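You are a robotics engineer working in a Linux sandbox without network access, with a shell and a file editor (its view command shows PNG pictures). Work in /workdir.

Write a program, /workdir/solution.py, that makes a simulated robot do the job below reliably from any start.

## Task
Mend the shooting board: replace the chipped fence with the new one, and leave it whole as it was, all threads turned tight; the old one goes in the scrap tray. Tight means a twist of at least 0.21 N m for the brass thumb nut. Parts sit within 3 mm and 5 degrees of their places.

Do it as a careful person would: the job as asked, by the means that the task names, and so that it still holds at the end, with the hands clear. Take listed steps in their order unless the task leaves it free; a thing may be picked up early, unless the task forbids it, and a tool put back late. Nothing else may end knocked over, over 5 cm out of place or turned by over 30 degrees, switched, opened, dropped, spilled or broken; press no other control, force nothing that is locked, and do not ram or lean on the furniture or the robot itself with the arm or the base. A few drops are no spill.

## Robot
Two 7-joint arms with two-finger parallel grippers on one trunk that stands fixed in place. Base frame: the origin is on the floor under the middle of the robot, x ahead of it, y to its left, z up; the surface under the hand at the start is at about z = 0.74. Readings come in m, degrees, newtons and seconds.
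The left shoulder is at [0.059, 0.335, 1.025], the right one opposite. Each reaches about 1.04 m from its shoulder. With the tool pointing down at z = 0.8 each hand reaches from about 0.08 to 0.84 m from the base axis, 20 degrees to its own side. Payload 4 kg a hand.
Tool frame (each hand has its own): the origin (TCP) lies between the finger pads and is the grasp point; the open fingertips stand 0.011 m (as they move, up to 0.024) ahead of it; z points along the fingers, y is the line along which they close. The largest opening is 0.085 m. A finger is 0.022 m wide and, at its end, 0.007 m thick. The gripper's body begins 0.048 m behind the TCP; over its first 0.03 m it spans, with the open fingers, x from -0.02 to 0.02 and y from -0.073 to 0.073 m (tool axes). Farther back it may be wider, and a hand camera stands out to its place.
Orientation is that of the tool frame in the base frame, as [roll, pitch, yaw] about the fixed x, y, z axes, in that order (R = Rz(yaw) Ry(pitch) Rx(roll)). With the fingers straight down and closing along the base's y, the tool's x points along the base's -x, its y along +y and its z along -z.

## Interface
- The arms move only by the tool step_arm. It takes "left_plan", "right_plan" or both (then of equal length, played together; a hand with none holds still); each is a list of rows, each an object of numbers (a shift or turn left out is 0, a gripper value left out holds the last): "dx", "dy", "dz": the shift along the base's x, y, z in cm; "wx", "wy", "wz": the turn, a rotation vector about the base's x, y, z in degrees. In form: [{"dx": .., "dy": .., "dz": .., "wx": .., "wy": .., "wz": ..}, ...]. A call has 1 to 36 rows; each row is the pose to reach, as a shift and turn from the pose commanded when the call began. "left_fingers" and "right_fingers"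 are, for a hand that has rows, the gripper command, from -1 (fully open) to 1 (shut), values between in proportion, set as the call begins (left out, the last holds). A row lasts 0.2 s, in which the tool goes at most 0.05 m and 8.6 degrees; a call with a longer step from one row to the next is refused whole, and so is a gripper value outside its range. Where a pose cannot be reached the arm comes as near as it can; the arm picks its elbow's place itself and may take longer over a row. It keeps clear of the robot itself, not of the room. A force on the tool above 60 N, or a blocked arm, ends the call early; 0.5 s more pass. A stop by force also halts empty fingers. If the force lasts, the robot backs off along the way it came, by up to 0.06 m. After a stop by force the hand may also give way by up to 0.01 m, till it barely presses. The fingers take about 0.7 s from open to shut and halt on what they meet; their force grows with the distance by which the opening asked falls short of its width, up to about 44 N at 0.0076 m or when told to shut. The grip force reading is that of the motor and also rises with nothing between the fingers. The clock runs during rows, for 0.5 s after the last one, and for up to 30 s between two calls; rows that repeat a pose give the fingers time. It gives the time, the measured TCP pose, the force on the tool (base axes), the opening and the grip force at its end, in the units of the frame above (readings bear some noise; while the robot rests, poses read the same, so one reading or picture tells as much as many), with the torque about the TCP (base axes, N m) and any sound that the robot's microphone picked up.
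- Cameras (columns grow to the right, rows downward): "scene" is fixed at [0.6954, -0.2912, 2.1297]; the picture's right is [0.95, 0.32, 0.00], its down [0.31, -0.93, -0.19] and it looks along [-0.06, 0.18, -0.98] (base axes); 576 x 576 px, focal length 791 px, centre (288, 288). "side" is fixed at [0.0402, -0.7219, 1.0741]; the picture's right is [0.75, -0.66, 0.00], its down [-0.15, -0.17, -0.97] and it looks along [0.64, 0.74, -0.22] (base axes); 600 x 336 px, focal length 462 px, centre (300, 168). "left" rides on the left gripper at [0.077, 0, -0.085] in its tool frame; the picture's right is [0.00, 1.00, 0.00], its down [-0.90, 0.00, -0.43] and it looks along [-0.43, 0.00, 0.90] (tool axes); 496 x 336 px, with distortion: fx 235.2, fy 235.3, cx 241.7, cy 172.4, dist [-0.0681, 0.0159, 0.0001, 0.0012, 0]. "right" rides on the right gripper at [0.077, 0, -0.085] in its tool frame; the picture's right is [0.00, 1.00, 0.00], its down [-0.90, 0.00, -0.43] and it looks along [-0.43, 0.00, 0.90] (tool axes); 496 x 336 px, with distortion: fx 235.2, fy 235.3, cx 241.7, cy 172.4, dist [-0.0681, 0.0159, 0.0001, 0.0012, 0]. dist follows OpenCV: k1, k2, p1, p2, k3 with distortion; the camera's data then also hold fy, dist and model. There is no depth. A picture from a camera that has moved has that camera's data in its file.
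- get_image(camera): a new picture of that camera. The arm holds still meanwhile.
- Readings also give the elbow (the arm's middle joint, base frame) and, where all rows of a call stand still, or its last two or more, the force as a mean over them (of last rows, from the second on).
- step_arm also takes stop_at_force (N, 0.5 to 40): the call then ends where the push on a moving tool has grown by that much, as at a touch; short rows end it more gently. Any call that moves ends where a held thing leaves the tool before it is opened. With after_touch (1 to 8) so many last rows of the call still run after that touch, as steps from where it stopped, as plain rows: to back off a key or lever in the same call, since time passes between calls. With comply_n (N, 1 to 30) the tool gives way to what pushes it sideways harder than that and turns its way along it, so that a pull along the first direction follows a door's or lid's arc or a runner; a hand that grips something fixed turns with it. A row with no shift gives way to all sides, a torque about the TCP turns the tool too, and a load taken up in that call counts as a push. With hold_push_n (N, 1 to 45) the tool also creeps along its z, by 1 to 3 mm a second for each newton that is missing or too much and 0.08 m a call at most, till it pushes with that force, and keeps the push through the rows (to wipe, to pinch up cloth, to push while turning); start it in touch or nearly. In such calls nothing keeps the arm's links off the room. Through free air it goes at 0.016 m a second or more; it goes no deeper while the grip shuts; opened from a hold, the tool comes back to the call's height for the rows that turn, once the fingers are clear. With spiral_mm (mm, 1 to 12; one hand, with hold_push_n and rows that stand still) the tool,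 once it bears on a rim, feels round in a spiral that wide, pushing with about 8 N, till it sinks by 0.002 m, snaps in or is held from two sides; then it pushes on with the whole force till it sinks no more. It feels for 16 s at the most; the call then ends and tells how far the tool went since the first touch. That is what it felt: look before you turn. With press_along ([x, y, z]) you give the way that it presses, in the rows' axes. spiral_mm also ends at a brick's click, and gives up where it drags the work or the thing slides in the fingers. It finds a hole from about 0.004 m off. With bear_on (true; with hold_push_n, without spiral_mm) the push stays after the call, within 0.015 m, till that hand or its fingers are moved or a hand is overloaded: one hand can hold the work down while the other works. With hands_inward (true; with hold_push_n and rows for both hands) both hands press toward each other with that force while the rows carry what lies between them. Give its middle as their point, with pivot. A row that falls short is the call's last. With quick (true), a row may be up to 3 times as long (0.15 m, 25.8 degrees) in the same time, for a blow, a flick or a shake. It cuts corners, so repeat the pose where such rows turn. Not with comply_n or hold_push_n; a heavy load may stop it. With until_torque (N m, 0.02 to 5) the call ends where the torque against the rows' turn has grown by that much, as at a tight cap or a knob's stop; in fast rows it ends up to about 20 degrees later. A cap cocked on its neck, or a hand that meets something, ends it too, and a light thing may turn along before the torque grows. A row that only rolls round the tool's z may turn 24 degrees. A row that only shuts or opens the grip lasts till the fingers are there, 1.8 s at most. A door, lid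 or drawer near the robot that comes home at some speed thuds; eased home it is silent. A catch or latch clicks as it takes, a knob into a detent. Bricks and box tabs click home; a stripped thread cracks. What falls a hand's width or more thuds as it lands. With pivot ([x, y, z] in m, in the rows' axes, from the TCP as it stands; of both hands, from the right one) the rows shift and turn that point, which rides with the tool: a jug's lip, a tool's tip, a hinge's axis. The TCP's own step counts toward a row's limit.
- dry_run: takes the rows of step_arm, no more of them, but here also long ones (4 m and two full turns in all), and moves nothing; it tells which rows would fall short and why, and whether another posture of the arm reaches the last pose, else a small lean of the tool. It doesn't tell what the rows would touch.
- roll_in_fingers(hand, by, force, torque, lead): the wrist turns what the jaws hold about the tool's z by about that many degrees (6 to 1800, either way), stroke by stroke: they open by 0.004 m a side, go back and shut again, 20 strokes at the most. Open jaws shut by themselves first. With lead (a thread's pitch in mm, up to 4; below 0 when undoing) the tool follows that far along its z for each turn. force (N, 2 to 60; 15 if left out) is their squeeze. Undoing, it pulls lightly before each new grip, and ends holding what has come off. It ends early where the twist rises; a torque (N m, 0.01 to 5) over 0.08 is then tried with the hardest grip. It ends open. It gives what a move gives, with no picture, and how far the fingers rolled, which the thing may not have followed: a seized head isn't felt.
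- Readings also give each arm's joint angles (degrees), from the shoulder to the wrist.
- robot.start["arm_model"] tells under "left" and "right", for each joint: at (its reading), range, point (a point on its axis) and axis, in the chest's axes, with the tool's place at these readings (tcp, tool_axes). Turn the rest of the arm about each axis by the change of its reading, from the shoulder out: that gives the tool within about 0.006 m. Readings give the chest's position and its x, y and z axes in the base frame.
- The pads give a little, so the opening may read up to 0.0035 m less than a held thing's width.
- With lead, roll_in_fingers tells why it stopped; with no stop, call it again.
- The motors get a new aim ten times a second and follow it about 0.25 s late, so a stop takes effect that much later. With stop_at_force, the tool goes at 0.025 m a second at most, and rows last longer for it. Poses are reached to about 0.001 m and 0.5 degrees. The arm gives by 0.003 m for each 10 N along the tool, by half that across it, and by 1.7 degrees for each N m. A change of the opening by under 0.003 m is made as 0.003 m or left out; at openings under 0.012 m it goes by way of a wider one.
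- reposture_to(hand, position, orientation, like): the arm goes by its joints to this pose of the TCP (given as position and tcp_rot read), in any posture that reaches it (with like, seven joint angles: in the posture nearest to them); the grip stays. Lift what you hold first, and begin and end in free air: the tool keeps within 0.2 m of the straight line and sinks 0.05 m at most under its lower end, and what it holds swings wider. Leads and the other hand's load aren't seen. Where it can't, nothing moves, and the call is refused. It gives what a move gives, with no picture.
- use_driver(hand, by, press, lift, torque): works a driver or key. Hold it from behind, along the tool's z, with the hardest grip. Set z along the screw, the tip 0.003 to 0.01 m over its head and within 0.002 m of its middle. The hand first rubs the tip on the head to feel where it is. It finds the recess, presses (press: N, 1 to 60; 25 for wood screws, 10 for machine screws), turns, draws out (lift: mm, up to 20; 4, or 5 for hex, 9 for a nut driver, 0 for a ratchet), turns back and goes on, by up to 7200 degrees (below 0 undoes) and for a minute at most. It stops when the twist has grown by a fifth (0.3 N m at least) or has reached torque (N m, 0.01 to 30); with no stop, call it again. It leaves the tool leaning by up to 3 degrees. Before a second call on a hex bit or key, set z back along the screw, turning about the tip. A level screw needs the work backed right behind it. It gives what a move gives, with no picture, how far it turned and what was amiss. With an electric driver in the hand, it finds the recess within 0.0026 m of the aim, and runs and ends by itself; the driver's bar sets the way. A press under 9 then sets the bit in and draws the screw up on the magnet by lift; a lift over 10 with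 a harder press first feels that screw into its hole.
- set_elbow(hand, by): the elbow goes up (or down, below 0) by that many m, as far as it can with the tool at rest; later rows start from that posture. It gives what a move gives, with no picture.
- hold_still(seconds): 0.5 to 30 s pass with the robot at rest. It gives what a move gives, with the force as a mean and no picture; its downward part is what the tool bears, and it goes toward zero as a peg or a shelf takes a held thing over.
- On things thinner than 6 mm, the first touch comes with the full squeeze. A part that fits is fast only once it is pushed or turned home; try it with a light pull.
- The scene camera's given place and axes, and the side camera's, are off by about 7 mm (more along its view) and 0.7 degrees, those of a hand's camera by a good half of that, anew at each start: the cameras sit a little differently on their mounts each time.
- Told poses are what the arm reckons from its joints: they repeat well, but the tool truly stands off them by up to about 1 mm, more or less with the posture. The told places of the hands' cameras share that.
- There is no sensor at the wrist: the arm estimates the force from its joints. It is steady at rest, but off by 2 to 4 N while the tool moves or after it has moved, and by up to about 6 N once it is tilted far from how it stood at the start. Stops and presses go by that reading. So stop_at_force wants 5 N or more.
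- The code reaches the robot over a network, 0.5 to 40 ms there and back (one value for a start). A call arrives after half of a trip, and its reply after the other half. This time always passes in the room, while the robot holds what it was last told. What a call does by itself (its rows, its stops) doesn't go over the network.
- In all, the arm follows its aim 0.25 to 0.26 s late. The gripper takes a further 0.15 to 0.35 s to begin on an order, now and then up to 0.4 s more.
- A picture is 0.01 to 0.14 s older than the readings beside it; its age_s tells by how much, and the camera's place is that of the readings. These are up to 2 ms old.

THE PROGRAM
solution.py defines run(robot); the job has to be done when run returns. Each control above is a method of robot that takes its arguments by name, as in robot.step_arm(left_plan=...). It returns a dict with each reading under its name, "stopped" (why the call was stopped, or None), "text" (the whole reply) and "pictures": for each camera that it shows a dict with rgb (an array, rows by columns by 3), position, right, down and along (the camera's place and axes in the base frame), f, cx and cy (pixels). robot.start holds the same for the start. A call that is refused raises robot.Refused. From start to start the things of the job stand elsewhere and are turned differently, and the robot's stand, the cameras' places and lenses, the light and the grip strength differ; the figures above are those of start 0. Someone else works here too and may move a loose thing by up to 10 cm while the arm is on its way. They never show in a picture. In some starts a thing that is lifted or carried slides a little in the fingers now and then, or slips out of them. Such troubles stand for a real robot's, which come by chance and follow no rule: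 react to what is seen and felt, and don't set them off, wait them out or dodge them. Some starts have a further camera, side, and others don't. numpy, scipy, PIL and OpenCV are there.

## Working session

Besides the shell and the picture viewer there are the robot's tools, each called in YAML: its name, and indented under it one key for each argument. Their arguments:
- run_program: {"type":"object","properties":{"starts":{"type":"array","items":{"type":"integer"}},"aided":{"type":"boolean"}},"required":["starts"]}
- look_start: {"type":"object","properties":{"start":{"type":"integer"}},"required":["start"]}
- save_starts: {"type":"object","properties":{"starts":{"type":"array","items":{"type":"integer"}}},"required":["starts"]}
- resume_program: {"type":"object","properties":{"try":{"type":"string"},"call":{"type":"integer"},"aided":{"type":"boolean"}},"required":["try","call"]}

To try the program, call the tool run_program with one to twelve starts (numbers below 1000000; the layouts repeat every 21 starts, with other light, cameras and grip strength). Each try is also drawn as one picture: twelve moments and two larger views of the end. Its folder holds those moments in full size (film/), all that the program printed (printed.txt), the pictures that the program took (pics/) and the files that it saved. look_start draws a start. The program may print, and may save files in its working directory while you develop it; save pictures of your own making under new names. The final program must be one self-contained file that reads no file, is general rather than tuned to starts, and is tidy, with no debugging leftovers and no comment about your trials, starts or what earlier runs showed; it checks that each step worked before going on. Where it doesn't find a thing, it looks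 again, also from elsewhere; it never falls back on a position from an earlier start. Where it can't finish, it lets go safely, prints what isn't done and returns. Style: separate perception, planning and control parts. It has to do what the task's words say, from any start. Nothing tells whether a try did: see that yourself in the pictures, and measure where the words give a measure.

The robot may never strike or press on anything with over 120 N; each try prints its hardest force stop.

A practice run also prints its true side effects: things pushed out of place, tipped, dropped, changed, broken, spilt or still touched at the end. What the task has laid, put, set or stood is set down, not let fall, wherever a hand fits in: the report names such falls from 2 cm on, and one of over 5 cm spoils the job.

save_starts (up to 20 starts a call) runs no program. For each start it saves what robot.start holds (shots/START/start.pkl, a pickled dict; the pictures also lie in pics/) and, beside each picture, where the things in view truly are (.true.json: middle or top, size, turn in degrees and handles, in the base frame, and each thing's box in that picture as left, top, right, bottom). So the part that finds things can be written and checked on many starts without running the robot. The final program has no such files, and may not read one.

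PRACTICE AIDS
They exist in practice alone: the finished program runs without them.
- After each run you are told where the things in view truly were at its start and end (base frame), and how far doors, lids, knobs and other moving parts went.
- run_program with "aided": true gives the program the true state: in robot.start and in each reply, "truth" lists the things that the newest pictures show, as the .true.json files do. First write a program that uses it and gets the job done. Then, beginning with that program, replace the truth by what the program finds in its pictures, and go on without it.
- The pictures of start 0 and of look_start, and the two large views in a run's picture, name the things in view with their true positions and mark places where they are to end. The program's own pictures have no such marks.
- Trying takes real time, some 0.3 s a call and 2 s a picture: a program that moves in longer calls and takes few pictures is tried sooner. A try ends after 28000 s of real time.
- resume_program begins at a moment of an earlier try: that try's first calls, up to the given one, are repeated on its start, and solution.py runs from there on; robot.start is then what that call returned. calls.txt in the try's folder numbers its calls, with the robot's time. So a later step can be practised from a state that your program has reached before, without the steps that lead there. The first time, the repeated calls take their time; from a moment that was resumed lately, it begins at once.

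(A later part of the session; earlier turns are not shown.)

```bash
cd /workdir && cat src/p3_planning.py src/p4_control.py
```

```text
# ======================================================================================================
# Planning
# ======================================================================================================
# A hand's heading is the direction of its camera side. It is kept near the direction away from the
# shoulder, where the last joint has room both ways. Leaning tips the fingers toward the heading, which
# brings the wrist back within reach.

CLEAR_Z = TABLE_Z + 0.107    # nothing on the board stands higher
GRIP_DEPTH = 0.016           # from the TCP to the middle of what the pads touch


def tool_pose(point, heading, lean=0.0):
    """The tool pointing down with its grip at point."""
    return level(*point, heading) @ spin("y", -lean) @ spin("x", 180) @ pose((0, 0, -GRIP_DEPTH))


def heading_of(tool):
    return np.degrees(np.arctan2(tool[0, 1], -tool[1, 1]))


def grip_on(kind, lean, heading=0.0):
    """The tool's pose in a thing's frame as it grips its middle, the fingertips just above its underside."""
    gap = max(0.0025, kind.height - 0.018)
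    reach = fingertip(kind.width) - GRIP_DEPTH
    height = gap + 0.011 * np.sin(np.radians(abs(lean))) + reach * np.cos(np.radians(lean))
    return tool_pose((0, 0, height), heading, lean)


def lowest_finger_z(tool, opening):
    corners = [(x, y * (opening / 2 + 0.007), fingertip(opening)) for x in (-0.011, 0.011) for y in (-1, 1)]
    return transform(tool, corners)[:, 2].min()


def lowest_z(kind, frame):
    corners = [(*corner, z) for corner in kind.outline for z in (0, kind.height)]
    return transform(frame, corners)[:, 2].min()


def at_least(frame, low, z):
    """The frame, raised if need be so that a point of it now at height low is at z or above."""
    return raised(frame, max(0.0, z - low))


class Arm:
    """What one arm can reach."""

    def __init__(self, start, name):
        model = start["arm_model"][name]
        chest = pose(start["chest position"])
        chest[:3, :3] = np.array(start["chest axes"]).T
        self.shoulder, elbow, wrist = transform(chest, model["point"])[[1, 3, 5]]
        self.span = np.linalg.norm(elbow - self.shoulder) + np.linalg.norm(wrist - elbow) - 0.02
        self.wrist_to_tcp = np.linalg.norm(transform(chest, model["tcp"]) - wrist)
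        self.roll_sign = -np.sign(np.dot(model["axis"][6], model["tool_axes"][2]))

    def reaches(self, tool):
        return np.linalg.norm(transform(tool, (0, 0, -self.wrist_to_tcp)) - self.shoulder) <= self.span

    def azimuth(self, frame):
        x, y, _ = place_of(frame) - self.shoulder
        return np.degrees(np.arctan2(y, x))

    def twist(self, tool):
        """How far the hand is turned from the direction away from the shoulder."""
        return wrap(heading_of(tool) - self.azimuth(tool))

    def handiest(self, kind, frame, grip):
        """Of the poses in which a thing looks the same as at frame, the one that twists the wrist least."""
        twist = self.twist(frame @ grip)
        return frame @ spin("z", (wrap(twist, kind.period) if kind.period else 0.0) - twist)

    def grip_for(self, kind, frames):
        """The least leaning grip with which the thing can be had at each of these poses and above them."""
        for lean in (0, 8, 15, 20, 25):
            grip = grip_on(kind, lean)
            stations = [self.handiest(kind, frame, grip) for frame in frames]
            if all(self.reaches(at_least(frame, frame[2, 3], z) @ grip) for frame in stations for z in (0, CLEAR_Z)):
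                return grip
        return None

    def strokes_for(self, frame):
        """The grip for turning a nut at this pose, and how far the hand can swing either way."""
        for lean in (0, 15, 20, 25):
            grip = grip_on(NUT, lean)
            middle = self.handiest(NUT, frame, grip)
            swings = [swing for swing in range(45, 121, 5)
                      if self.reaches(raised(middle, 0.01) @ spin("z", swing) @ grip)]
            if swings and self.reaches(at_least(middle, middle[2, 3], CLEAR_Z) @ grip):
                return grip, max(swings)
        return None, 0


def straight_path(start, goal, step=0.04, turn_step=8.0, swing=None):
    """Tool poses along a line; swing is the change of heading where the short way round is not meant."""
    if swing is None:
        swing = wrap(heading_of(goal) - heading_of(start))
    rest = difference(displaced(goal, [0, 0, 0, 0, 0, -swing]), start)
    rows = int(np.ceil(max(np.linalg.norm(rest[:3]) / step,
                           (abs(swing) + np.linalg.norm(rest[3:])) / turn_step, 1)))
    return [displaced(displaced(start, rest * share), [0, 0, 0, 0, 0, swing * share])
            for share in np.arange(1, rows + 1) / rows]


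def screw_path(start, centre, angle, rise=0.0, turn_step=8.0):
    """Tool poses that turn by angle about the upright through centre, rising evenly."""
    rows = max(1, int(np.ceil(abs(angle) / turn_step)))
    return [level(centre[0], centre[1], rise * share, angle * share) @ pose((-centre[0], -centre[1], 0)) @ start
            for share in np.arange(1, rows + 1) / rows]


def wiggle_path(start, radius, twist, rows=24):
    """Small widening circles and twists at one height, to find a hole by feel."""
    path = []
    for row in range(1, rows + 1):
        size, phase = min(1.0, row / (0.6 * rows)), 2 * np.pi * row
        path.append(displaced(start, size * np.array([radius * np.cos(phase / 6.5), radius * np.sin(phase / 6.5),
                                                      0, 0, 0, twist * np.sin(phase / 10)])))
    return path + [start, start]


def gap_between(kind, frame, other_kind, other_frame):
    """A lower bound of the distance, seen from above, between two things' outlines."""
    outlines = [transform(f, np.column_stack([k.outline, np.zeros(4)]))[:, :2]
                for k, f in ((kind, frame), (other_kind, other_frame))]
    axes = np.vstack([frame[:2, :2].T, other_frame[:2, :2].T])
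    first, second = (outline @ axes.T for outline in outlines)
    return np.maximum(first.min(axis=0) - second.max(axis=0), second.min(axis=0) - first.max(axis=0)).max()


def free_spots(kind, board, obstacles, near):
    """Places on the table in front of the board with room for the fingers, nearest to a point first."""
    spots = [level(x, y, TABLE_Z, yaw_of(board))
             for x in board[0, 3] - np.arange(0.16, 0.30, 0.01) for y in np.arange(-0.35, 0.35, 0.02)]
    spots.sort(key=lambda spot: np.linalg.norm(spot[:2, 3] - near[:2]))
    return (spot for spot in spots
            if spot[0, 3] > 0.3 and all(gap_between(kind, spot, *obstacle) > 0.05 for obstacle in obstacles))


# ======================================================================================================
# Control
# ======================================================================================================

class Trouble(Exception):
    """A step did not work; a fresh attempt may."""


class Hand:
    """One arm with its gripper and camera. frame is the measured tool pose, aim the commanded one."""

    ROW_KEYS = ("dx", "dy", "dz", "wx", "wy", "wz")
    FULL_OPENING = 0.085

    def __init__(self, robot, name):
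        self.robot, self.name, self.arm = robot, name, Arm(robot.start, name)
        self._read(robot.start)
        self.aim = self.frame
        self.mount, self.calibrated = np.eye(4), False
        self.load = None

    def _read(self, reply):
        def reading(key):
            return reply[f"{self.name}_{key}"]

        self.frame = pose(reading("position"), Rotation.from_euler("xyz", reading("tcp_rot"), degrees=True))
        self.opening, self.roll = reading("opening"), reading("joint angles")[6]
        self.force, self.torque = np.array(reading("force")), np.array(reading("ft_torque"))

    def look(self):
        picture = self.robot.get_image(camera=self.name)["pictures"][self.name]
        return View(picture, self.mount, self.frame, self.opening)

    def holds(self, kind):
        return -0.004 < self.opening - kind.width < 0.003

    def lag(self):
        """How far the tool stays above where it was sent."""
        return self.frame[2, 3] - self.aim[2, 3]

    def follow(self, path, opening=None, **options):
        """Run along a path of tool poses. Returns False if the robot ended the move early."""
        if opening is not None:
            options[f"{self.name}_fingers"] = float(np.clip(1 - 2 * opening / self.FULL_OPENING, -1, 1))
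        finished = True
        while path and finished:
            part, path = path[:36], path[36:]
            rows = [dict(zip(self.ROW_KEYS, map(float, difference(frame, self.aim) * np.repeat([100, 1], 3))))
                    for frame in part]
            reply = self.robot.step_arm(**{f"{self.name}_plan": rows}, **options)
            self._read(reply)
            finished = not reply["stopped"]
            self.aim = part[-1] if finished else self._stop_on([self.aim] + part)
        if self.load is not None and not self.holds(self.load.kind):
            dropped, self.load = self.load, None
            dropped.lose()
            raise Trouble(f"the {dropped.kind.name} left the fingers")
        return finished

    def _stop_on(self, path):
        """After a stop the commanded pose lies on the path, as far along as the tool got."""
        def distance(frame):
            return np.linalg.norm(difference(frame, self.frame) * np.repeat([1, 0.001], 3))

        end = min(range(len(path)), key=lambda index: distance(path[index]))
        nearby = [displaced(path[end], difference(neighbour, path[end]) * share)
                  for neighbour in path[max(end - 1, 0):end + 2] for share in np.linspace(0, 1, 21)]
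        nearest = min(nearby, key=distance)
        return nearest if distance(nearest) < 0.003 else self.frame

    def move(self, goal, step=0.04, **options):
        return self.follow(straight_path(self.aim, goal, step) + [goal], **options)

    def set_fingers(self, opening):
        self.follow([self.aim], opening)

    def _lowest_z(self, tool):
        low = lowest_finger_z(tool, min(self.opening, 0.03))
        return low if self.load is None else min(low, lowest_z(self.load.kind, tool @ self.load.local))

    def above(self, tool, z):
        """The tool pose, raised if need be so that the fingers and their load stay above z."""
        return at_least(tool, self._lowest_z(tool), z)

    def travel(self, goal, opening=None):
        """Go to goal over everything on the table, turning the way that the last joint allows."""
        azimuth = self.arm.azimuth(self.aim)
        by_joint = azimuth + self.arm.roll_sign * self.roll
        heading = by_joint + wrap(heading_of(self.aim) - by_joint)
        swing = self.arm.azimuth(goal) + self.arm.twist(goal) - heading
        if np.linalg.norm(difference(goal, self.aim)[:2]) < 0.015 and abs(swing) < 10:
            start, end = self.aim, goal
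        else:
            start, end = self.above(self.aim, CLEAR_Z), self.above(goal, CLEAR_Z)
        step = 0.04 if self.load is None else 0.03
        path = straight_path(self.aim, start, step) if start is not self.aim else []
        path += straight_path(start, end, step, swing=swing) + straight_path(end, goal, 0.02)
        if not self.follow(path, opening):
            raise Trouble(f"the {self.name} hand was stopped on its way")
        if np.linalg.norm(difference(self.frame, goal)[:3]) > 0.008:
            self.aim = self.frame
            raise Trouble(f"the {self.name} hand did not get to where it was sent")

    def grip(self, kind):
        """Close the fingers; tells whether something as wide as this thing is between them."""
        self.set_fingers(0.0)
        return self.holds(kind)

    def release(self, opening):
        """Open the fingers; what they held then lies where it is."""
        if self.load is not None:
            self.load.put_at(self.load.frame)
            self.load = None
        self.set_fingers(opening)

    def ease_down(self, depth):
        """Go down in small steps so that nothing is pressed hard. Returns False if the way is blocked."""
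        floor = self.aim[2, 3] - depth
        while self.aim[2, 3] > floor + 1e-6:
            self.follow([raised(self.aim, -min(0.0015, self.aim[2, 3] - floor))])
            if self.lag() > 0.0017:
                return False
        return True

    def wiggle(self, radius, twist):
        """Feel round while pressing lightly; tells whether the load sank."""
        height = self.frame[2, 3]
        self.follow(wiggle_path(raised(self.aim, self.lag() - 0.0027), radius, twist))
        return self.frame[2, 3] < height - 0.001

    def comes_up(self):
        """Pull gently; tells whether the load follows. If it does not, the pull is taken off again."""
        start, height = self.aim, self.frame[2, 3]
        self.move(raised(start, 0.004 + self.lag()), step=0.002)
        if self.frame[2, 3] - height > 0.002:
            return True
        self.move(start)
        return False
```

```bash
cd /workdir && cat src/p5_job.py; cat dev/hooks.py dev/build.sh
```

```text
# ======================================================================================================
# The job
# ======================================================================================================

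THREAD_TURN = 2160.0    # from a tight nut to one that lies loose on its stud's tip
TIGHT_TWIST = 0.30      # N m, as read; well above the 0.21 asked for
ATTEMPTS = 5


class Thing:
    """A thing and where it is believed to be: on the table, on the board or in a hand."""

    def __init__(self, kind, seat=None):
        self.kind, self.seat = kind, seat
        self.carrier, self.local, self.lost = None, None, True

    @property
    def frame(self):
        return self.local if self.carrier is None else self.carrier.frame @ self.local

    def put_at(self, frame, carrier=None):
        self.carrier, self.lost = carrier, False
        self.local = frame if carrier is None else inverse(carrier.frame) @ frame

    def lose(self):
        self.put_at(self.frame)
        self.lost = True


class Bench:
    """The things of the job, and the looking that keeps track of them."""

    LOOKOUTS = ((0.52, -0.05), (0.50, -0.33), (0.33, -0.10), (0.48, 0.20), (0.33, -0.38), (0.60, -0.20))

    def __init__(self, robot):
        self.robot = robot
        x, y = STUD_LINE
        bar_z = BOARD_TOP + OLD_FENCE.height
        self.board, self.tray = Thing(BOARD), Thing(TRAY)
        self.old, self.new = Thing(OLD_FENCE, pose((x, y, BOARD_TOP))), Thing(NEW_FENCE, pose((x, y, BOARD_TOP)))
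        self.bar = Thing(BAR, pose((x, y, bar_z)))
        self.nuts = [Thing(NUT, pose((x + side * STUD_SPAN / 2, y, bar_z + BAR.height))) for side in (-1, 1)]
        self.things = [self.board, self.tray, self.old, self.new, self.bar, *self.nuts]
        self.board.local = level(0, 0, TABLE_Z)
        for part in (self.old, self.bar, *self.nuts):
            self.seat(part)

    def seat(self, part, height=0.0):
        part.carrier, part.local, part.lost = self.board, raised(part.seat, height), False

    def is_fitted(self, part):
        return part.carrier is self.board

    def others(self, thing):
        """Everything else whose place is known, as (kind, pose) pairs."""
        return [(other.kind, other.frame) for other in self.things if other is not thing and not other.lost
                and not (self.is_fitted(other) and self.board.lost)]

    def track(self, view, thing, sharp):
        """Fit a thing near where it is believed to be; sharp says that the camera is calibrated."""
        spread = (0.004, 0.004, 0.001, 0.25, 0.25, 2) if sharp else (0.008, 0.008, 0.005, 0.8, 0.8, 3)
        fit = fit_pose(view, thing.kind, thing.frame, spread, self.others(thing))
        if fit.good and thing is self.board:
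            self.board.put_at(fit.frame)
        return fit

    def discover(self, view, thing):
        """Search a picture for a thing, wherever it may have got to. Returns its pose or None."""
        kind, others = thing.kind, self.others(thing)
        heights = [TABLE_Z] if thing.seat is None else [TABLE_Z, TABLE_Z + BOARD_TOP]
        fits = [fit_pose(view, kind, guess, (0.008, 0.008, 0.005, 1, 1, 4), others)
                for height in heights for guess in likely_places(view, kind, height, others)]
        fits = [fit for fit in fits if fit.support > 0.68 and fit.colour > 0.7]
        return max(fits, key=lambda fit: fit.merit).frame if fits else None

    def search(self, hand, thing):
        """Look for a thing from above the table, from one place after another."""
        thing.lost = True
        for view in self._overviews(hand, thing):
            frame = self.discover(view, thing)
            if frame is not None:
                thing.put_at(level(*frame[:2, 3], TABLE_Z, yaw_of(frame)))
                return
        raise Trouble(f"the {thing.kind.name} is nowhere to be seen")

    def _overviews(self, hand, thing):
        last = np.array(self.LOOKOUTS[0]) if thing.local is None or thing is self.board else thing.frame[:2, 3]
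        for x, y in sorted(self.LOOKOUTS, key=lambda place: np.linalg.norm(place - last + (0.08, 0))):
            tool = tool_pose((x, y, TABLE_Z + 0.33), 0, 25)
            if hand.arm.reaches(tool):
                hand.travel(tool, None if hand.load else hand.FULL_OPENING)
                yield hand.look()
        yield View(self.robot.get_image(camera="scene")["pictures"]["scene"])


class Job:
    """The steps of the repair. Each can be begun afresh after a Trouble."""

    def __init__(self, robot):
        self.robot, self.bench = robot, Bench(robot)
        self.right, self.left = Hand(robot, "right"), Hand(robot, "left")

    def steps(self):
        bench = self.bench
        near, far = bench.nuts
        return [("find the board and the new fence", self.survey),
                ("take off the near nut", lambda: self.take_off(near)),
                ("take off the far nut", lambda: self.take_off(far)),
                ("take off the clamping bar", lambda: self.take_off(bench.bar)),
                ("take off the chipped fence", lambda: self.take_off(bench.old)),
                ("fit the new fence", lambda: self.fit_block(bench.new)),
                ("fit the clamping bar", lambda: self.fit_block(bench.bar)),
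                ("screw on and tighten the far nut", lambda: self.fit_nut(far)),
                ("screw on and tighten the near nut", lambda: self.fit_nut(near)),
                ("check the mended board", self.inspect),
                ("lay the chipped fence in the scrap tray", self.scrap)]

    # ---- Getting ready ------------------------------------------------------------------------------

    def park(self, hand):
        side = np.sign(hand.arm.shoulder[1])
        hand.travel(tool_pose((0.42, side * 0.45, TABLE_Z + 0.28), 0), hand.FULL_OPENING)

    def survey(self):
        self.park(self.left)
        self.bench.search(self.right, self.bench.board)
        self.calibrate(self.right)
        self.bench.search(self.right, self.bench.new)

    def calibrate(self, hand):
        """Find how the hand's camera sits by looking at the board from three sides."""
        board, views = self.bench.board, []
        hand.mount, hand.calibrated = np.eye(4), False
        for swing in (-100, 0, 100):
            eye = board.frame @ pose((-0.02, -0.04, 0))
            heading = hand.arm.azimuth(eye) + swing
            tool = level(*eye[:2, 3], TABLE_Z, heading) @ tool_pose((-0.075, 0, 0.135), 0)
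            while not hand.arm.reaches(tool):
                tool = displaced(tool, 0.01 * (hand.arm.shoulder - place_of(tool)) * (1, 1, 0))
            hand.travel(tool)
            views.append(hand.look())
            if not self.bench.track(views[-1], board, sharp=False).good:
                raise Trouble("the board is not where it was seen")
            board.put_at(level(*board.frame[:2, 3], TABLE_Z, yaw_of(board.frame)))
        for _ in range(2):
            frames = [fit_pose(view, BOARD, board.frame, (0.008, 0.008, 0.005, 0.8, 0.8, 3),
                               self.bench.others(board)).frame for view in views]
            hand.mount, frame, misfit = calibrate_mount(views, frames)
            board.put_at(frame)
            for view in views:
                view.camera = view.told @ hand.mount
        if misfit > 4:
            raise Trouble("the views of the board do not agree")
        hand.calibrated = True

    # ---- Looking closely ----------------------------------------------------------------------------

    def see_board(self, hand, view):
        """Bring the board's pose up to date; tells whether the view was enough for that."""
        bench, board = self.bench, self.bench.board
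        board.put_at(level(*board.frame[:2, 3], TABLE_Z, yaw_of(board.frame)))
        if bench.track(view, board, hand.calibrated).good:
            return True
        bench.search(hand, board)
        return False

    def see_lying(self, hand, view, thing):
        """Bring the pose of a thing on the table up to date; tells whether the view was enough for that."""
        fit = self.bench.track(view, thing, hand.calibrated)
        frame = fit.frame if fit.good else self.bench.discover(view, thing)
        if frame is None:
            self.bench.search(hand, thing)
            return False
        thing.put_at(level(*frame[:2, 3], TABLE_Z, yaw_of(frame)))
        return fit.good

    def see_load(self, hand, view):
        """Measure how the held thing lies in the fingers, where it may have slid or tipped."""
        part = hand.load
        believed = part.frame
        fit = fit_pose(view, part.kind, believed, (0.002, 0.002, 0.0007, 0.4, 0.7, 1), reaches=(6, 4, 3, 2, 2))
        if fit.support < 0.85:
            guesses = [believed @ pose((x, 0, z)) @ spin("y", pitch)
                       for x in (0, -0.008, 0.008) for z in (0, -0.005) for pitch in (0, -10, 10, -25, 25)]
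            slid = max((fit_pose(view, part.kind, guess, (0.006, 0.002, 0.004, 0.5, 6, 1)) for guess in guesses),
                       key=lambda other: other.support)
            fit = slid if slid.support > fit.support + 0.08 else fit
        if not fit.good:
            raise Trouble(f"the {part.kind.name} cannot be made out in the fingers")
        part.put_at(fit.frame, hand)

    def hover_over(self, hand, part, grip_for):
        """Bring the open hand over a part, looking until it is where it was expected. Returns the grip."""
        for _ in range(6):
            if part.lost:
                self.bench.search(hand, part)
            grip = grip_for(part.frame)
            if grip is None:
                raise Trouble(f"the {part.kind.name} is out of reach")
            expected = hand.arm.handiest(part.kind, part.frame, grip)
            fitted = self.bench.is_fitted(part)
            hand.travel(hand.above(expected @ grip, CLEAR_Z if fitted else expected[2, 3] + 0.055),
                        part.kind.width + (0.016 if fitted else 0.026))
            view = hand.look()
            if self.see_board(hand, view) if fitted else self.see_lying(hand, view, part):
                error = difference(hand.arm.handiest(part.kind, part.frame, grip), expected)
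                if np.linalg.norm(error[:2]) < 0.012 and abs(error[5]) < 8:
                    return grip
        raise Trouble(f"the {part.kind.name} does not stay in one place")

    # ---- Taking and putting down --------------------------------------------------------------------

    def reach_round(self, hand, part, grip):
        """From above, put the open fingers round a part."""
        frame = hand.arm.handiest(part.kind, part.frame, grip)
        goal = level(*frame[:3, 3], yaw_of(frame)) @ grip
        hand.move(raised(goal, part.kind.height + 0.008), step=0.02)
        if not hand.move(goal, step=0.005, stop_at_force=10) and hand.frame[2, 3] > goal[2, 3] + 0.002:
            hand.move(raised(hand.aim, 0.03))
            raise Trouble(f"the fingers met something above the {part.kind.name}")

    def take_hold(self, hand, part):
        if not hand.grip(part.kind):
            hand.set_fingers(part.kind.width + 0.016)
            hand.move(raised(hand.aim, 0.03))
            raise Trouble(f"the fingers did not close on the {part.kind.name}")
        local = inverse(hand.frame) @ part.frame
        local = spin("z", wrap(-yaw_of(local), 180)) @ local if part.kind.period else local
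        local[1, 3] = 0.0
        part.put_at(hand.frame @ local, hand)
        hand.load = part

    def lift(self, hand, z):
        """Raise the load straight up until its lowest point is seen to be at z."""
        for _ in range(3):
            start = hand.aim
            if not hand.move(hand.above(start, z), step=0.005, stop_at_force=12):
                raise Trouble(f"the {hand.load.kind.name} sticks")
            self.see_load(hand, hand.look())
            if lowest_z(hand.load.kind, hand.load.frame) > z - 0.004:
                return

    def pick(self, hand, part, grip_for):
        if hand.load is part:
            return
        grip = self.hover_over(hand, part, grip_for)
        z = CLEAR_Z if self.bench.is_fitted(part) else part.frame[2, 3] + 0.015
        self.reach_round(hand, part, grip)
        self.take_hold(hand, part)
        self.lift(hand, z)

    def tool_for(self, hand, frame):
        """The tool pose that puts the load at this pose, or at one that looks the same."""
        grip = inverse(hand.load.local)
        return hand.arm.handiest(hand.load.kind, frame, grip) @ grip

    def lower_to_rest(self, hand, frame):
        """Set the load down at this pose, let go and come away."""
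        part = hand.load
        goal = self.tool_for(hand, frame)
        hand.move(raised(goal, 0.012), step=0.015)
        touched = not hand.move(raised(goal, -0.008), step=0.003, stop_at_force=6)
        if not touched or part.frame[2, 3] > frame[2, 3] + 0.007:
            hand.move(raised(hand.aim, 0.03), step=0.015)
            raise Trouble(f"the {part.kind.name} did not come to rest where it should")
        hand.release(part.kind.width + 0.016)
        part.put_at(level(*part.frame[:2, 3], frame[2, 3], yaw_of(part.frame)))
        hand.move(raised(hand.aim, 0.055), step=0.015)

    def lay_aside(self, hand, near):
        """Set the load down on a bare spot of the table."""
        part, bench = hand.load, self.bench
        refused = []
        for _ in range(6):
            spots = free_spots(part.kind, bench.board.frame, bench.others(part) + refused, near)
            spot = next((spot for spot in spots if hand.arm.reaches(self.tool_for(hand, raised(spot, 0.1)))), None)
            if spot is None:
                break
            hand.travel(self.tool_for(hand, raised(spot, 0.045)))
            view = hand.look()
            self.see_load(hand, view)
            if is_bare(view, part.kind, spot, [(part.kind, part.frame)]):
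                self.lower_to_rest(hand, spot)
                self.see_lying(hand, hand.look(), part)
                return
            refused.append((NUT, spot))
        raise Trouble(f"there is no room for the {part.kind.name}")

    def take_off(self, part):
        hand, bench = self.right, self.bench
        if part.kind is NUT and bench.is_fitted(part):
            self.unscrew(hand, part)
        else:
            self.pick(hand, part, lambda frame: hand.arm.grip_for(part.kind, [frame]))
        aside = {NUT: (-0.18, -0.05), BAR: (-0.24, -0.22), OLD_FENCE: (-0.26, 0.12)}[part.kind]
        near = transform(bench.board.frame, (*aside, 0))
        self.lay_aside(hand, np.array([near[0], max(near[1], 0.06)]) if part is bench.old else near)

    # ---- Threads ------------------------------------------------------------------------------------

    def swing_to(self, hand, nut, grip, twist):
        """With the open fingers round a nut, turn the hand to this twist and close on it again."""
        frame = level(*nut.frame[:3, 3], hand.arm.azimuth(nut.frame))
        now = wrap(heading_of(hand.aim) - yaw_of(frame))
        path = screw_path(frame @ spin("z", now) @ grip, frame[:2, 3], twist - now, turn_step=20)
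        if not hand.follow(path, quick=True) or not hand.grip(NUT):
            hand.set_fingers(NUT.width + 0.016)
            hand.move(raised(hand.aim, 0.03))
            raise Trouble("the fingers did not close on the nut")

    def turn(self, hand, nut, angle, **options):
        """Turn the gripped nut, following its thread up or down. Returns the angle turned."""
        height, heading = nut.local[2, 3] - nut.seat[2, 3], heading_of(hand.aim)

        def height_after(turned):
            return np.clip(height + turned / 360 * PITCH, 0, THREAD_TURN / 360 * PITCH)

        path = screw_path(hand.aim, nut.frame[:2, 3], angle, height_after(angle) - height)
        if not hand.follow(path, **options):
            angle = angle / 2 + wrap(heading_of(hand.aim) - heading - angle / 2)
        self.bench.seat(nut, height_after(angle))
        return angle

    def unscrew(self, hand, nut):
        """Undo a nut stroke by stroke and lift it off."""
        grip = self.hover_over(hand, nut, lambda frame: hand.arm.strokes_for(frame)[0])
        swing = hand.arm.strokes_for(nut.frame)[1]
        self.reach_round(hand, nut, grip)
        for _ in range(int(1.5 * THREAD_TURN / (2 * swing))):
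            self.swing_to(hand, nut, grip, -swing)
            at_tip = nut.local[2, 3] - nut.seat[2, 3] > (THREAD_TURN - swing) / 360 * PITCH
            self.turn(hand, nut, swing if at_tip else 2 * swing)
            if at_tip:
                loose = inverse(hand.frame) @ nut.frame
                if hand.comes_up():
                    nut.put_at(hand.frame @ loose, hand)
                    hand.load = nut
                    self.lift(hand, CLEAR_Z)
                    return
                self.turn(hand, nut, swing)
            hand.set_fingers(NUT.width + 0.011)
        raise Trouble("the nut does not come off")

    def fit_nut(self, nut):
        hand, bench = self.right, self.bench
        if bench.is_fitted(nut):
            grip = self.hover_over(hand, nut, lambda frame: hand.arm.strokes_for(frame)[0])
            self.reach_round(hand, nut, grip)
        else:
            grip = hand.arm.strokes_for(bench.board.frame @ nut.seat)[0]
            self.pick(hand, nut, lambda frame: grip)
            self.start_thread(hand, nut)
        grip, swing = hand.arm.strokes_for(nut.frame)
        self.tighten(hand, nut, grip, swing)
        hand.move(hand.above(hand.aim, CLEAR_Z), step=0.015)

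    def start_thread(self, hand, nut):
        """Put the held nut on its stud's tip and turn it until a pull shows that the thread has caught."""
        tip = THREAD_TURN / 360 * PITCH
        for _ in range(4):
            self.slide_on(hand, raised(nut.seat, tip))
            swing = min(hand.arm.strokes_for(nut.frame)[1], 70)
            hand.move(raised(hand.aim, hand.lag() - 0.001))
            hand.follow(screw_path(hand.aim, nut.frame[:2, 3], -swing, -swing / 360 * PITCH))
            if not hand.comes_up():
                hand.release(NUT.width + 0.011)
                self.bench.seat(nut, tip - swing / 360 * PITCH)
                return
            self.lift(hand, CLEAR_Z)
        raise Trouble("the thread does not catch")

    def tighten(self, hand, nut, grip, swing):
        """Run a nut down stroke by stroke until the twist it holds is measured to be tight."""
        for _ in range(int(1.5 * THREAD_TURN / (2 * swing)) + 4):
            self.swing_to(hand, nut, grip, swing)
            room = 2 * swing
            free = (nut.local[2, 3] - nut.seat[2, 3]) / PITCH * 360 - 180
            if free > room:
                self.turn(hand, nut, -room)
                hand.set_fingers(NUT.width + 0.011)
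                continue
            twists = []
            room += self.turn(hand, nut, 16 - room, until_torque=0.35)
            while room >= 4 and len(twists) < 10 and not (len(twists) >= 3 and np.mean(twists[-3:]) > TIGHT_TWIST + 0.05):
                room += self.turn(hand, nut, -4)
                twists.append(hand.torque[2])
            loaded = hand.torque[2]
            hand.set_fingers(NUT.width + 0.011)
            if loaded - hand.torque[2] > TIGHT_TWIST:
                self.bench.seat(nut)
                return
        raise Trouble("the nut does not get tight")

    # ---- Onto the studs -----------------------------------------------------------------------------

    def line_up(self, hand, seat, height):
        """Hold the load over its seat with its underside at this height above the board's underside."""
        station = raised(seat, height - seat[2, 3])
        for _ in range(8):
            view = hand.look()
            self.see_load(hand, view)
            if not self.see_board(hand, view):
                return False
            goal = self.tool_for(hand, self.bench.board.frame @ station)
            error = difference(goal, hand.frame)
            if np.linalg.norm(error[:2]) > 0.01:
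                return False
            if np.linalg.norm(error[:2]) < 0.0004 and abs(error[2]) < 0.002 and np.abs(error[3:]).max() < 0.5:
                break
            hand.move(displaced(hand.aim, error), step=0.005)
        return True

    def slide_on(self, hand, seat):
        """Bring the load down over the stud or studs until it rests on its seat."""
        part, board = hand.load, self.bench.board

        def height():
            return (inverse(board.frame) @ part.frame)[2, 3]

        for _ in range(6):
            hand.travel(self.tool_for(hand, board.frame @ raised(seat, STUD_TOP + 0.012 - seat[2, 3])))
            if not self.line_up(hand, seat, STUD_TOP + 0.003):
                continue
            for _ in range(6):
                hand.ease_down(height() - seat[2, 3] + 0.004)
                if height() < seat[2, 3] + 0.002:
                    return
                if hand.wiggle(0.0009, 0.5):
                    continue
                if height() > STUD_TOP - 0.002:
                    break
                hand.move(raised(hand.aim, hand.lag() + 0.002))
                if not self.line_up(hand, seat, height()):
                    break
            self.lift(hand, TABLE_Z + STUD_TOP + 0.006)
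        raise Trouble(f"the {part.kind.name} does not go over the studs")

    def fit_block(self, part):
        hand, bench = self.right, self.bench
        self.pick(hand, part, lambda frame: hand.arm.grip_for(part.kind, [frame, bench.board.frame @ part.seat]))
        self.slide_on(hand, part.seat)
        hand.release(part.kind.width + 0.016)
        bench.seat(part)
        hand.move(hand.above(hand.aim, CLEAR_Z), step=0.015)
        self.check_seated(hand, [part])

    def check_seated(self, hand, parts):
        """Make sure in a picture that these parts sit in their places."""
        bench, view = self.bench, hand.look()
        if not self.see_board(hand, view):
            raise Trouble("the board has moved")
        for part in parts:
            fit = fit_pose(view, part.kind, part.frame, (0.002, 0.002, 0.002, 0.5, 1, 1), bench.others(part),
                           reaches=(5, 3, 2, 2))
            error = difference(fit.frame, part.frame)
            if not fit.good or np.linalg.norm(error[:3]) > 0.003:
                raise Trouble(f"the {part.kind.name} does not sit in its place")

    def inspect(self):
        hand, bench = self.right, self.bench
        middle = bench.board.frame @ bench.bar.seat
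        hand.travel(tool_pose(place_of(raised(middle, 0.09)) - (0.03, 0, 0), 0, 15), hand.FULL_OPENING)
        self.check_seated(hand, [bench.bar, *bench.nuts])

    # ---- The scrap tray -----------------------------------------------------------------------------

    def scrap(self):
        hand, bench = self.left, self.bench
        self.park(self.right)
        if bench.tray.lost:
            bench.search(hand, bench.tray)
        self.pick(hand, bench.old, lambda frame: hand.arm.grip_for(OLD_FENCE, [frame, bench.tray.frame]))
        for _ in range(5):
            expected = bench.tray.frame
            hand.travel(self.tool_for(hand, raised(expected, 0.07)))
            view = hand.look()
            self.see_load(hand, view)
            if self.see_lying(hand, view, bench.tray) \
                    and np.linalg.norm(difference(bench.tray.frame, expected)[:2]) < 0.015:
                break
        else:
            raise Trouble("the scrap tray does not stay in one place")
        self.lower_to_rest(hand, raised(bench.tray.frame, 0.006))

    # ---- Running ------------------------------------------------------------------------------------

    def attempt(self, step):
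        """Do a step, beginning afresh after a trouble. Returns None, or what went wrong the last time."""
        for _ in range(ATTEMPTS):
            try:
                return step()
            except (Trouble, self.robot.Refused) as error:
                trouble = error
                print(f"Trouble: {trouble}.")
        return trouble

    def clear_hands(self):
        for hand in (self.left, self.right):
            if hand.load is not None:
                self.attempt(lambda: self.lay_aside(hand, place_of(hand.frame)))
            if hand.load is None:
                self.attempt(lambda: self.park(hand))

    def run(self):
        steps = self.steps()
        while steps and self.attempt(steps[0][1]) is None:
            steps.pop(0)
        self.clear_hands()
        print("Not done: " + "; ".join(name for name, _ in steps) + "." if steps else "The board is mended.")


def run(robot):
    Job(robot).run()


# ---------------- development hooks ----------------
import pickle, sys, time as _time, traceback
_LOG = open('log.txt', 'w', buffering=1)
def _log(*a): print(*a, file=_LOG)
def _r(v, n=1): return np.round(np.asarray(v, float), n).tolist()
_MM = np.repeat([1e3, 1], 3)
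class _Rec:
    def __init__(s, robot):
        s._robot = robot; s.start = robot.start; s.Refused = robot.Refused; s.n = CALL0; s.last = robot.start; s.truth = []; s.job = None
    def step_arm(s, **kw):
        s.n += 1
        o = s._robot.step_arm(**kw); s.last = o; return o
    def get_image(s, **kw):
        s.n += 1
        o = s._robot.get_image(**kw); s.truth = o.get('truth', [])
        pickle.dump((o, s.last, _state(s.job)), open(f'p{s.n:04d}_{kw["camera"]}.pkl', 'wb'))
        _log(f'{s.n:4d} PIC', kw['camera'], ' '.join(f"{t['name'].split()[-1] if 'fence' not in t['name'] else t['name'][:3]}{_r(np.array(t['centre'])*1e3,0)}/{t['yaw']:.0f}/{t['tilt']}".replace('.0','').replace(' ','') for t in s.truth if 'centre' in t and 'leaf' not in t['name']))
        return o
def _state(job):
    car = {id(job.bench.board): 'board', id(job.left): 'left', id(job.right): 'right'}
    return dict(things=[(car.get(id(t.carrier)), t.local, t.lost) for t in job.bench.things],
                hands={h.name: (h.aim, h.mount, h.calibrated, None if h.load is None else job.bench.things.index(h.load)) for h in (job.left, job.right)})
def _restore(job, st):
    car = {'board': job.bench.board, 'left': job.left, 'right': job.right, None: None}
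    for t, (c, l, lost) in zip(job.bench.things, st['things']): t.carrier, t.local, t.lost = car[c], l, lost
    for h in (job.left, job.right):
        h.aim, h.mount, h.calibrated, i = st['hands'][h.name]; h.load = None if i is None else job.bench.things[i]
_follow = Hand.follow
def _f(self, path, opening=None, **o):
    who = '<'.join(f.name for f in traceback.extract_stack()[-2:-5:-1])
    try: return _follow(self, path, opening, **o)
    finally:
        R = self.robot; L = R.last; h = self.name
        _log(f"{R.n:4d} {L['time']:.0f}s {h[0]} {who} n{len(path)} p{_r(place_of(self.frame)*1e3)} h{heading_of(self.frame):.0f} e{_r(difference(self.frame, self.aim)*_MM)} F{_r(self.force)} Tz{self.torque[2]} o{self.opening*1e3:.1f}/{L[h+'_gripper_force']:.0f} q{[int(q) for q in L[h+'_joint angles']]}".replace(', ', ','), L.get('heard') or '', (L['stopped'] or '')[:110])
Hand.follow = _f
_fit = fit_pose
def fit_pose(view, kind, guess, spread, others=(), **k):
    F = _fit(view, kind, guess, spread, others, **k)
    who = traceback.extract_stack()[-2].name
    if not who.startswith('<gen'):
        _log(f"       fit {who} {kind.name} s{F.support:.2f} c{F.colour:.2f} p{_r(place_of(F.frame)*1e3)} y{yaw_of(F.frame):.1f} d{_r(difference(F.frame, guess)*_MM)}".replace(', ', ','))
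    return F
_cal = calibrate_mount
def calibrate_mount(*a):
    m, b, mis = _cal(*a); _log('       mount', _r(difference(m, np.eye(4))*_MM, 2), _r(place_of(b)*1e3), round(yaw_of(b), 2), 'misfit', round(mis, 1)); return m, b, mis
_attempt = Job.attempt
def _a(self, step):
    R = self.robot
    def wrapped():
        pickle.dump(_state(self), open(f'state{R.n:04d}.pkl', 'wb'))
        name = next((n for n, s in self._steps if s is step), 'other')
        _log(f'==== {name} at call {R.n} t={R.last["time"]:.0f} real={_time.time()-_T0:.0f}')
        try: return step()
        except Exception as e: _log('!!!!', repr(e)); raise
    return _attempt(self, wrapped)
Job.attempt = _a
_T0 = _time.time()
def run(robot):
    R = _Rec(robot); job = R.job = Job(R)
    if STATE: _restore(job, pickle.load(open(STATE, 'rb')) if 'state' in STATE else pickle.load(open(STATE, 'rb'))[2])
    job._steps = job.steps()[FIRST:LAST]
    job.steps = lambda: list(job._steps)
    job.run()
    print('sim', R.last['time'], 'calls', R.n, 'real', round(_time.time() - _T0))
#!/bin/sh
# build.sh final | build.sh dev [FIRST LAST [STATE CALL0]]
cd /workdir
cat src/p*.py > solution.py
if [ "$1" = dev ]; then
  printf '\nFIRST, LAST, STATE, CALL0 = %s, %s, "%s", %s\n' "${2:-0}" "${3:-99}" "${4:-}" "${5:-0}" >> solution.py
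  cat dev/hooks.py >> solution.py
fi
python3 -c "import ast;ast.parse(open('solution.py').read())" && wc -l solution.py
```

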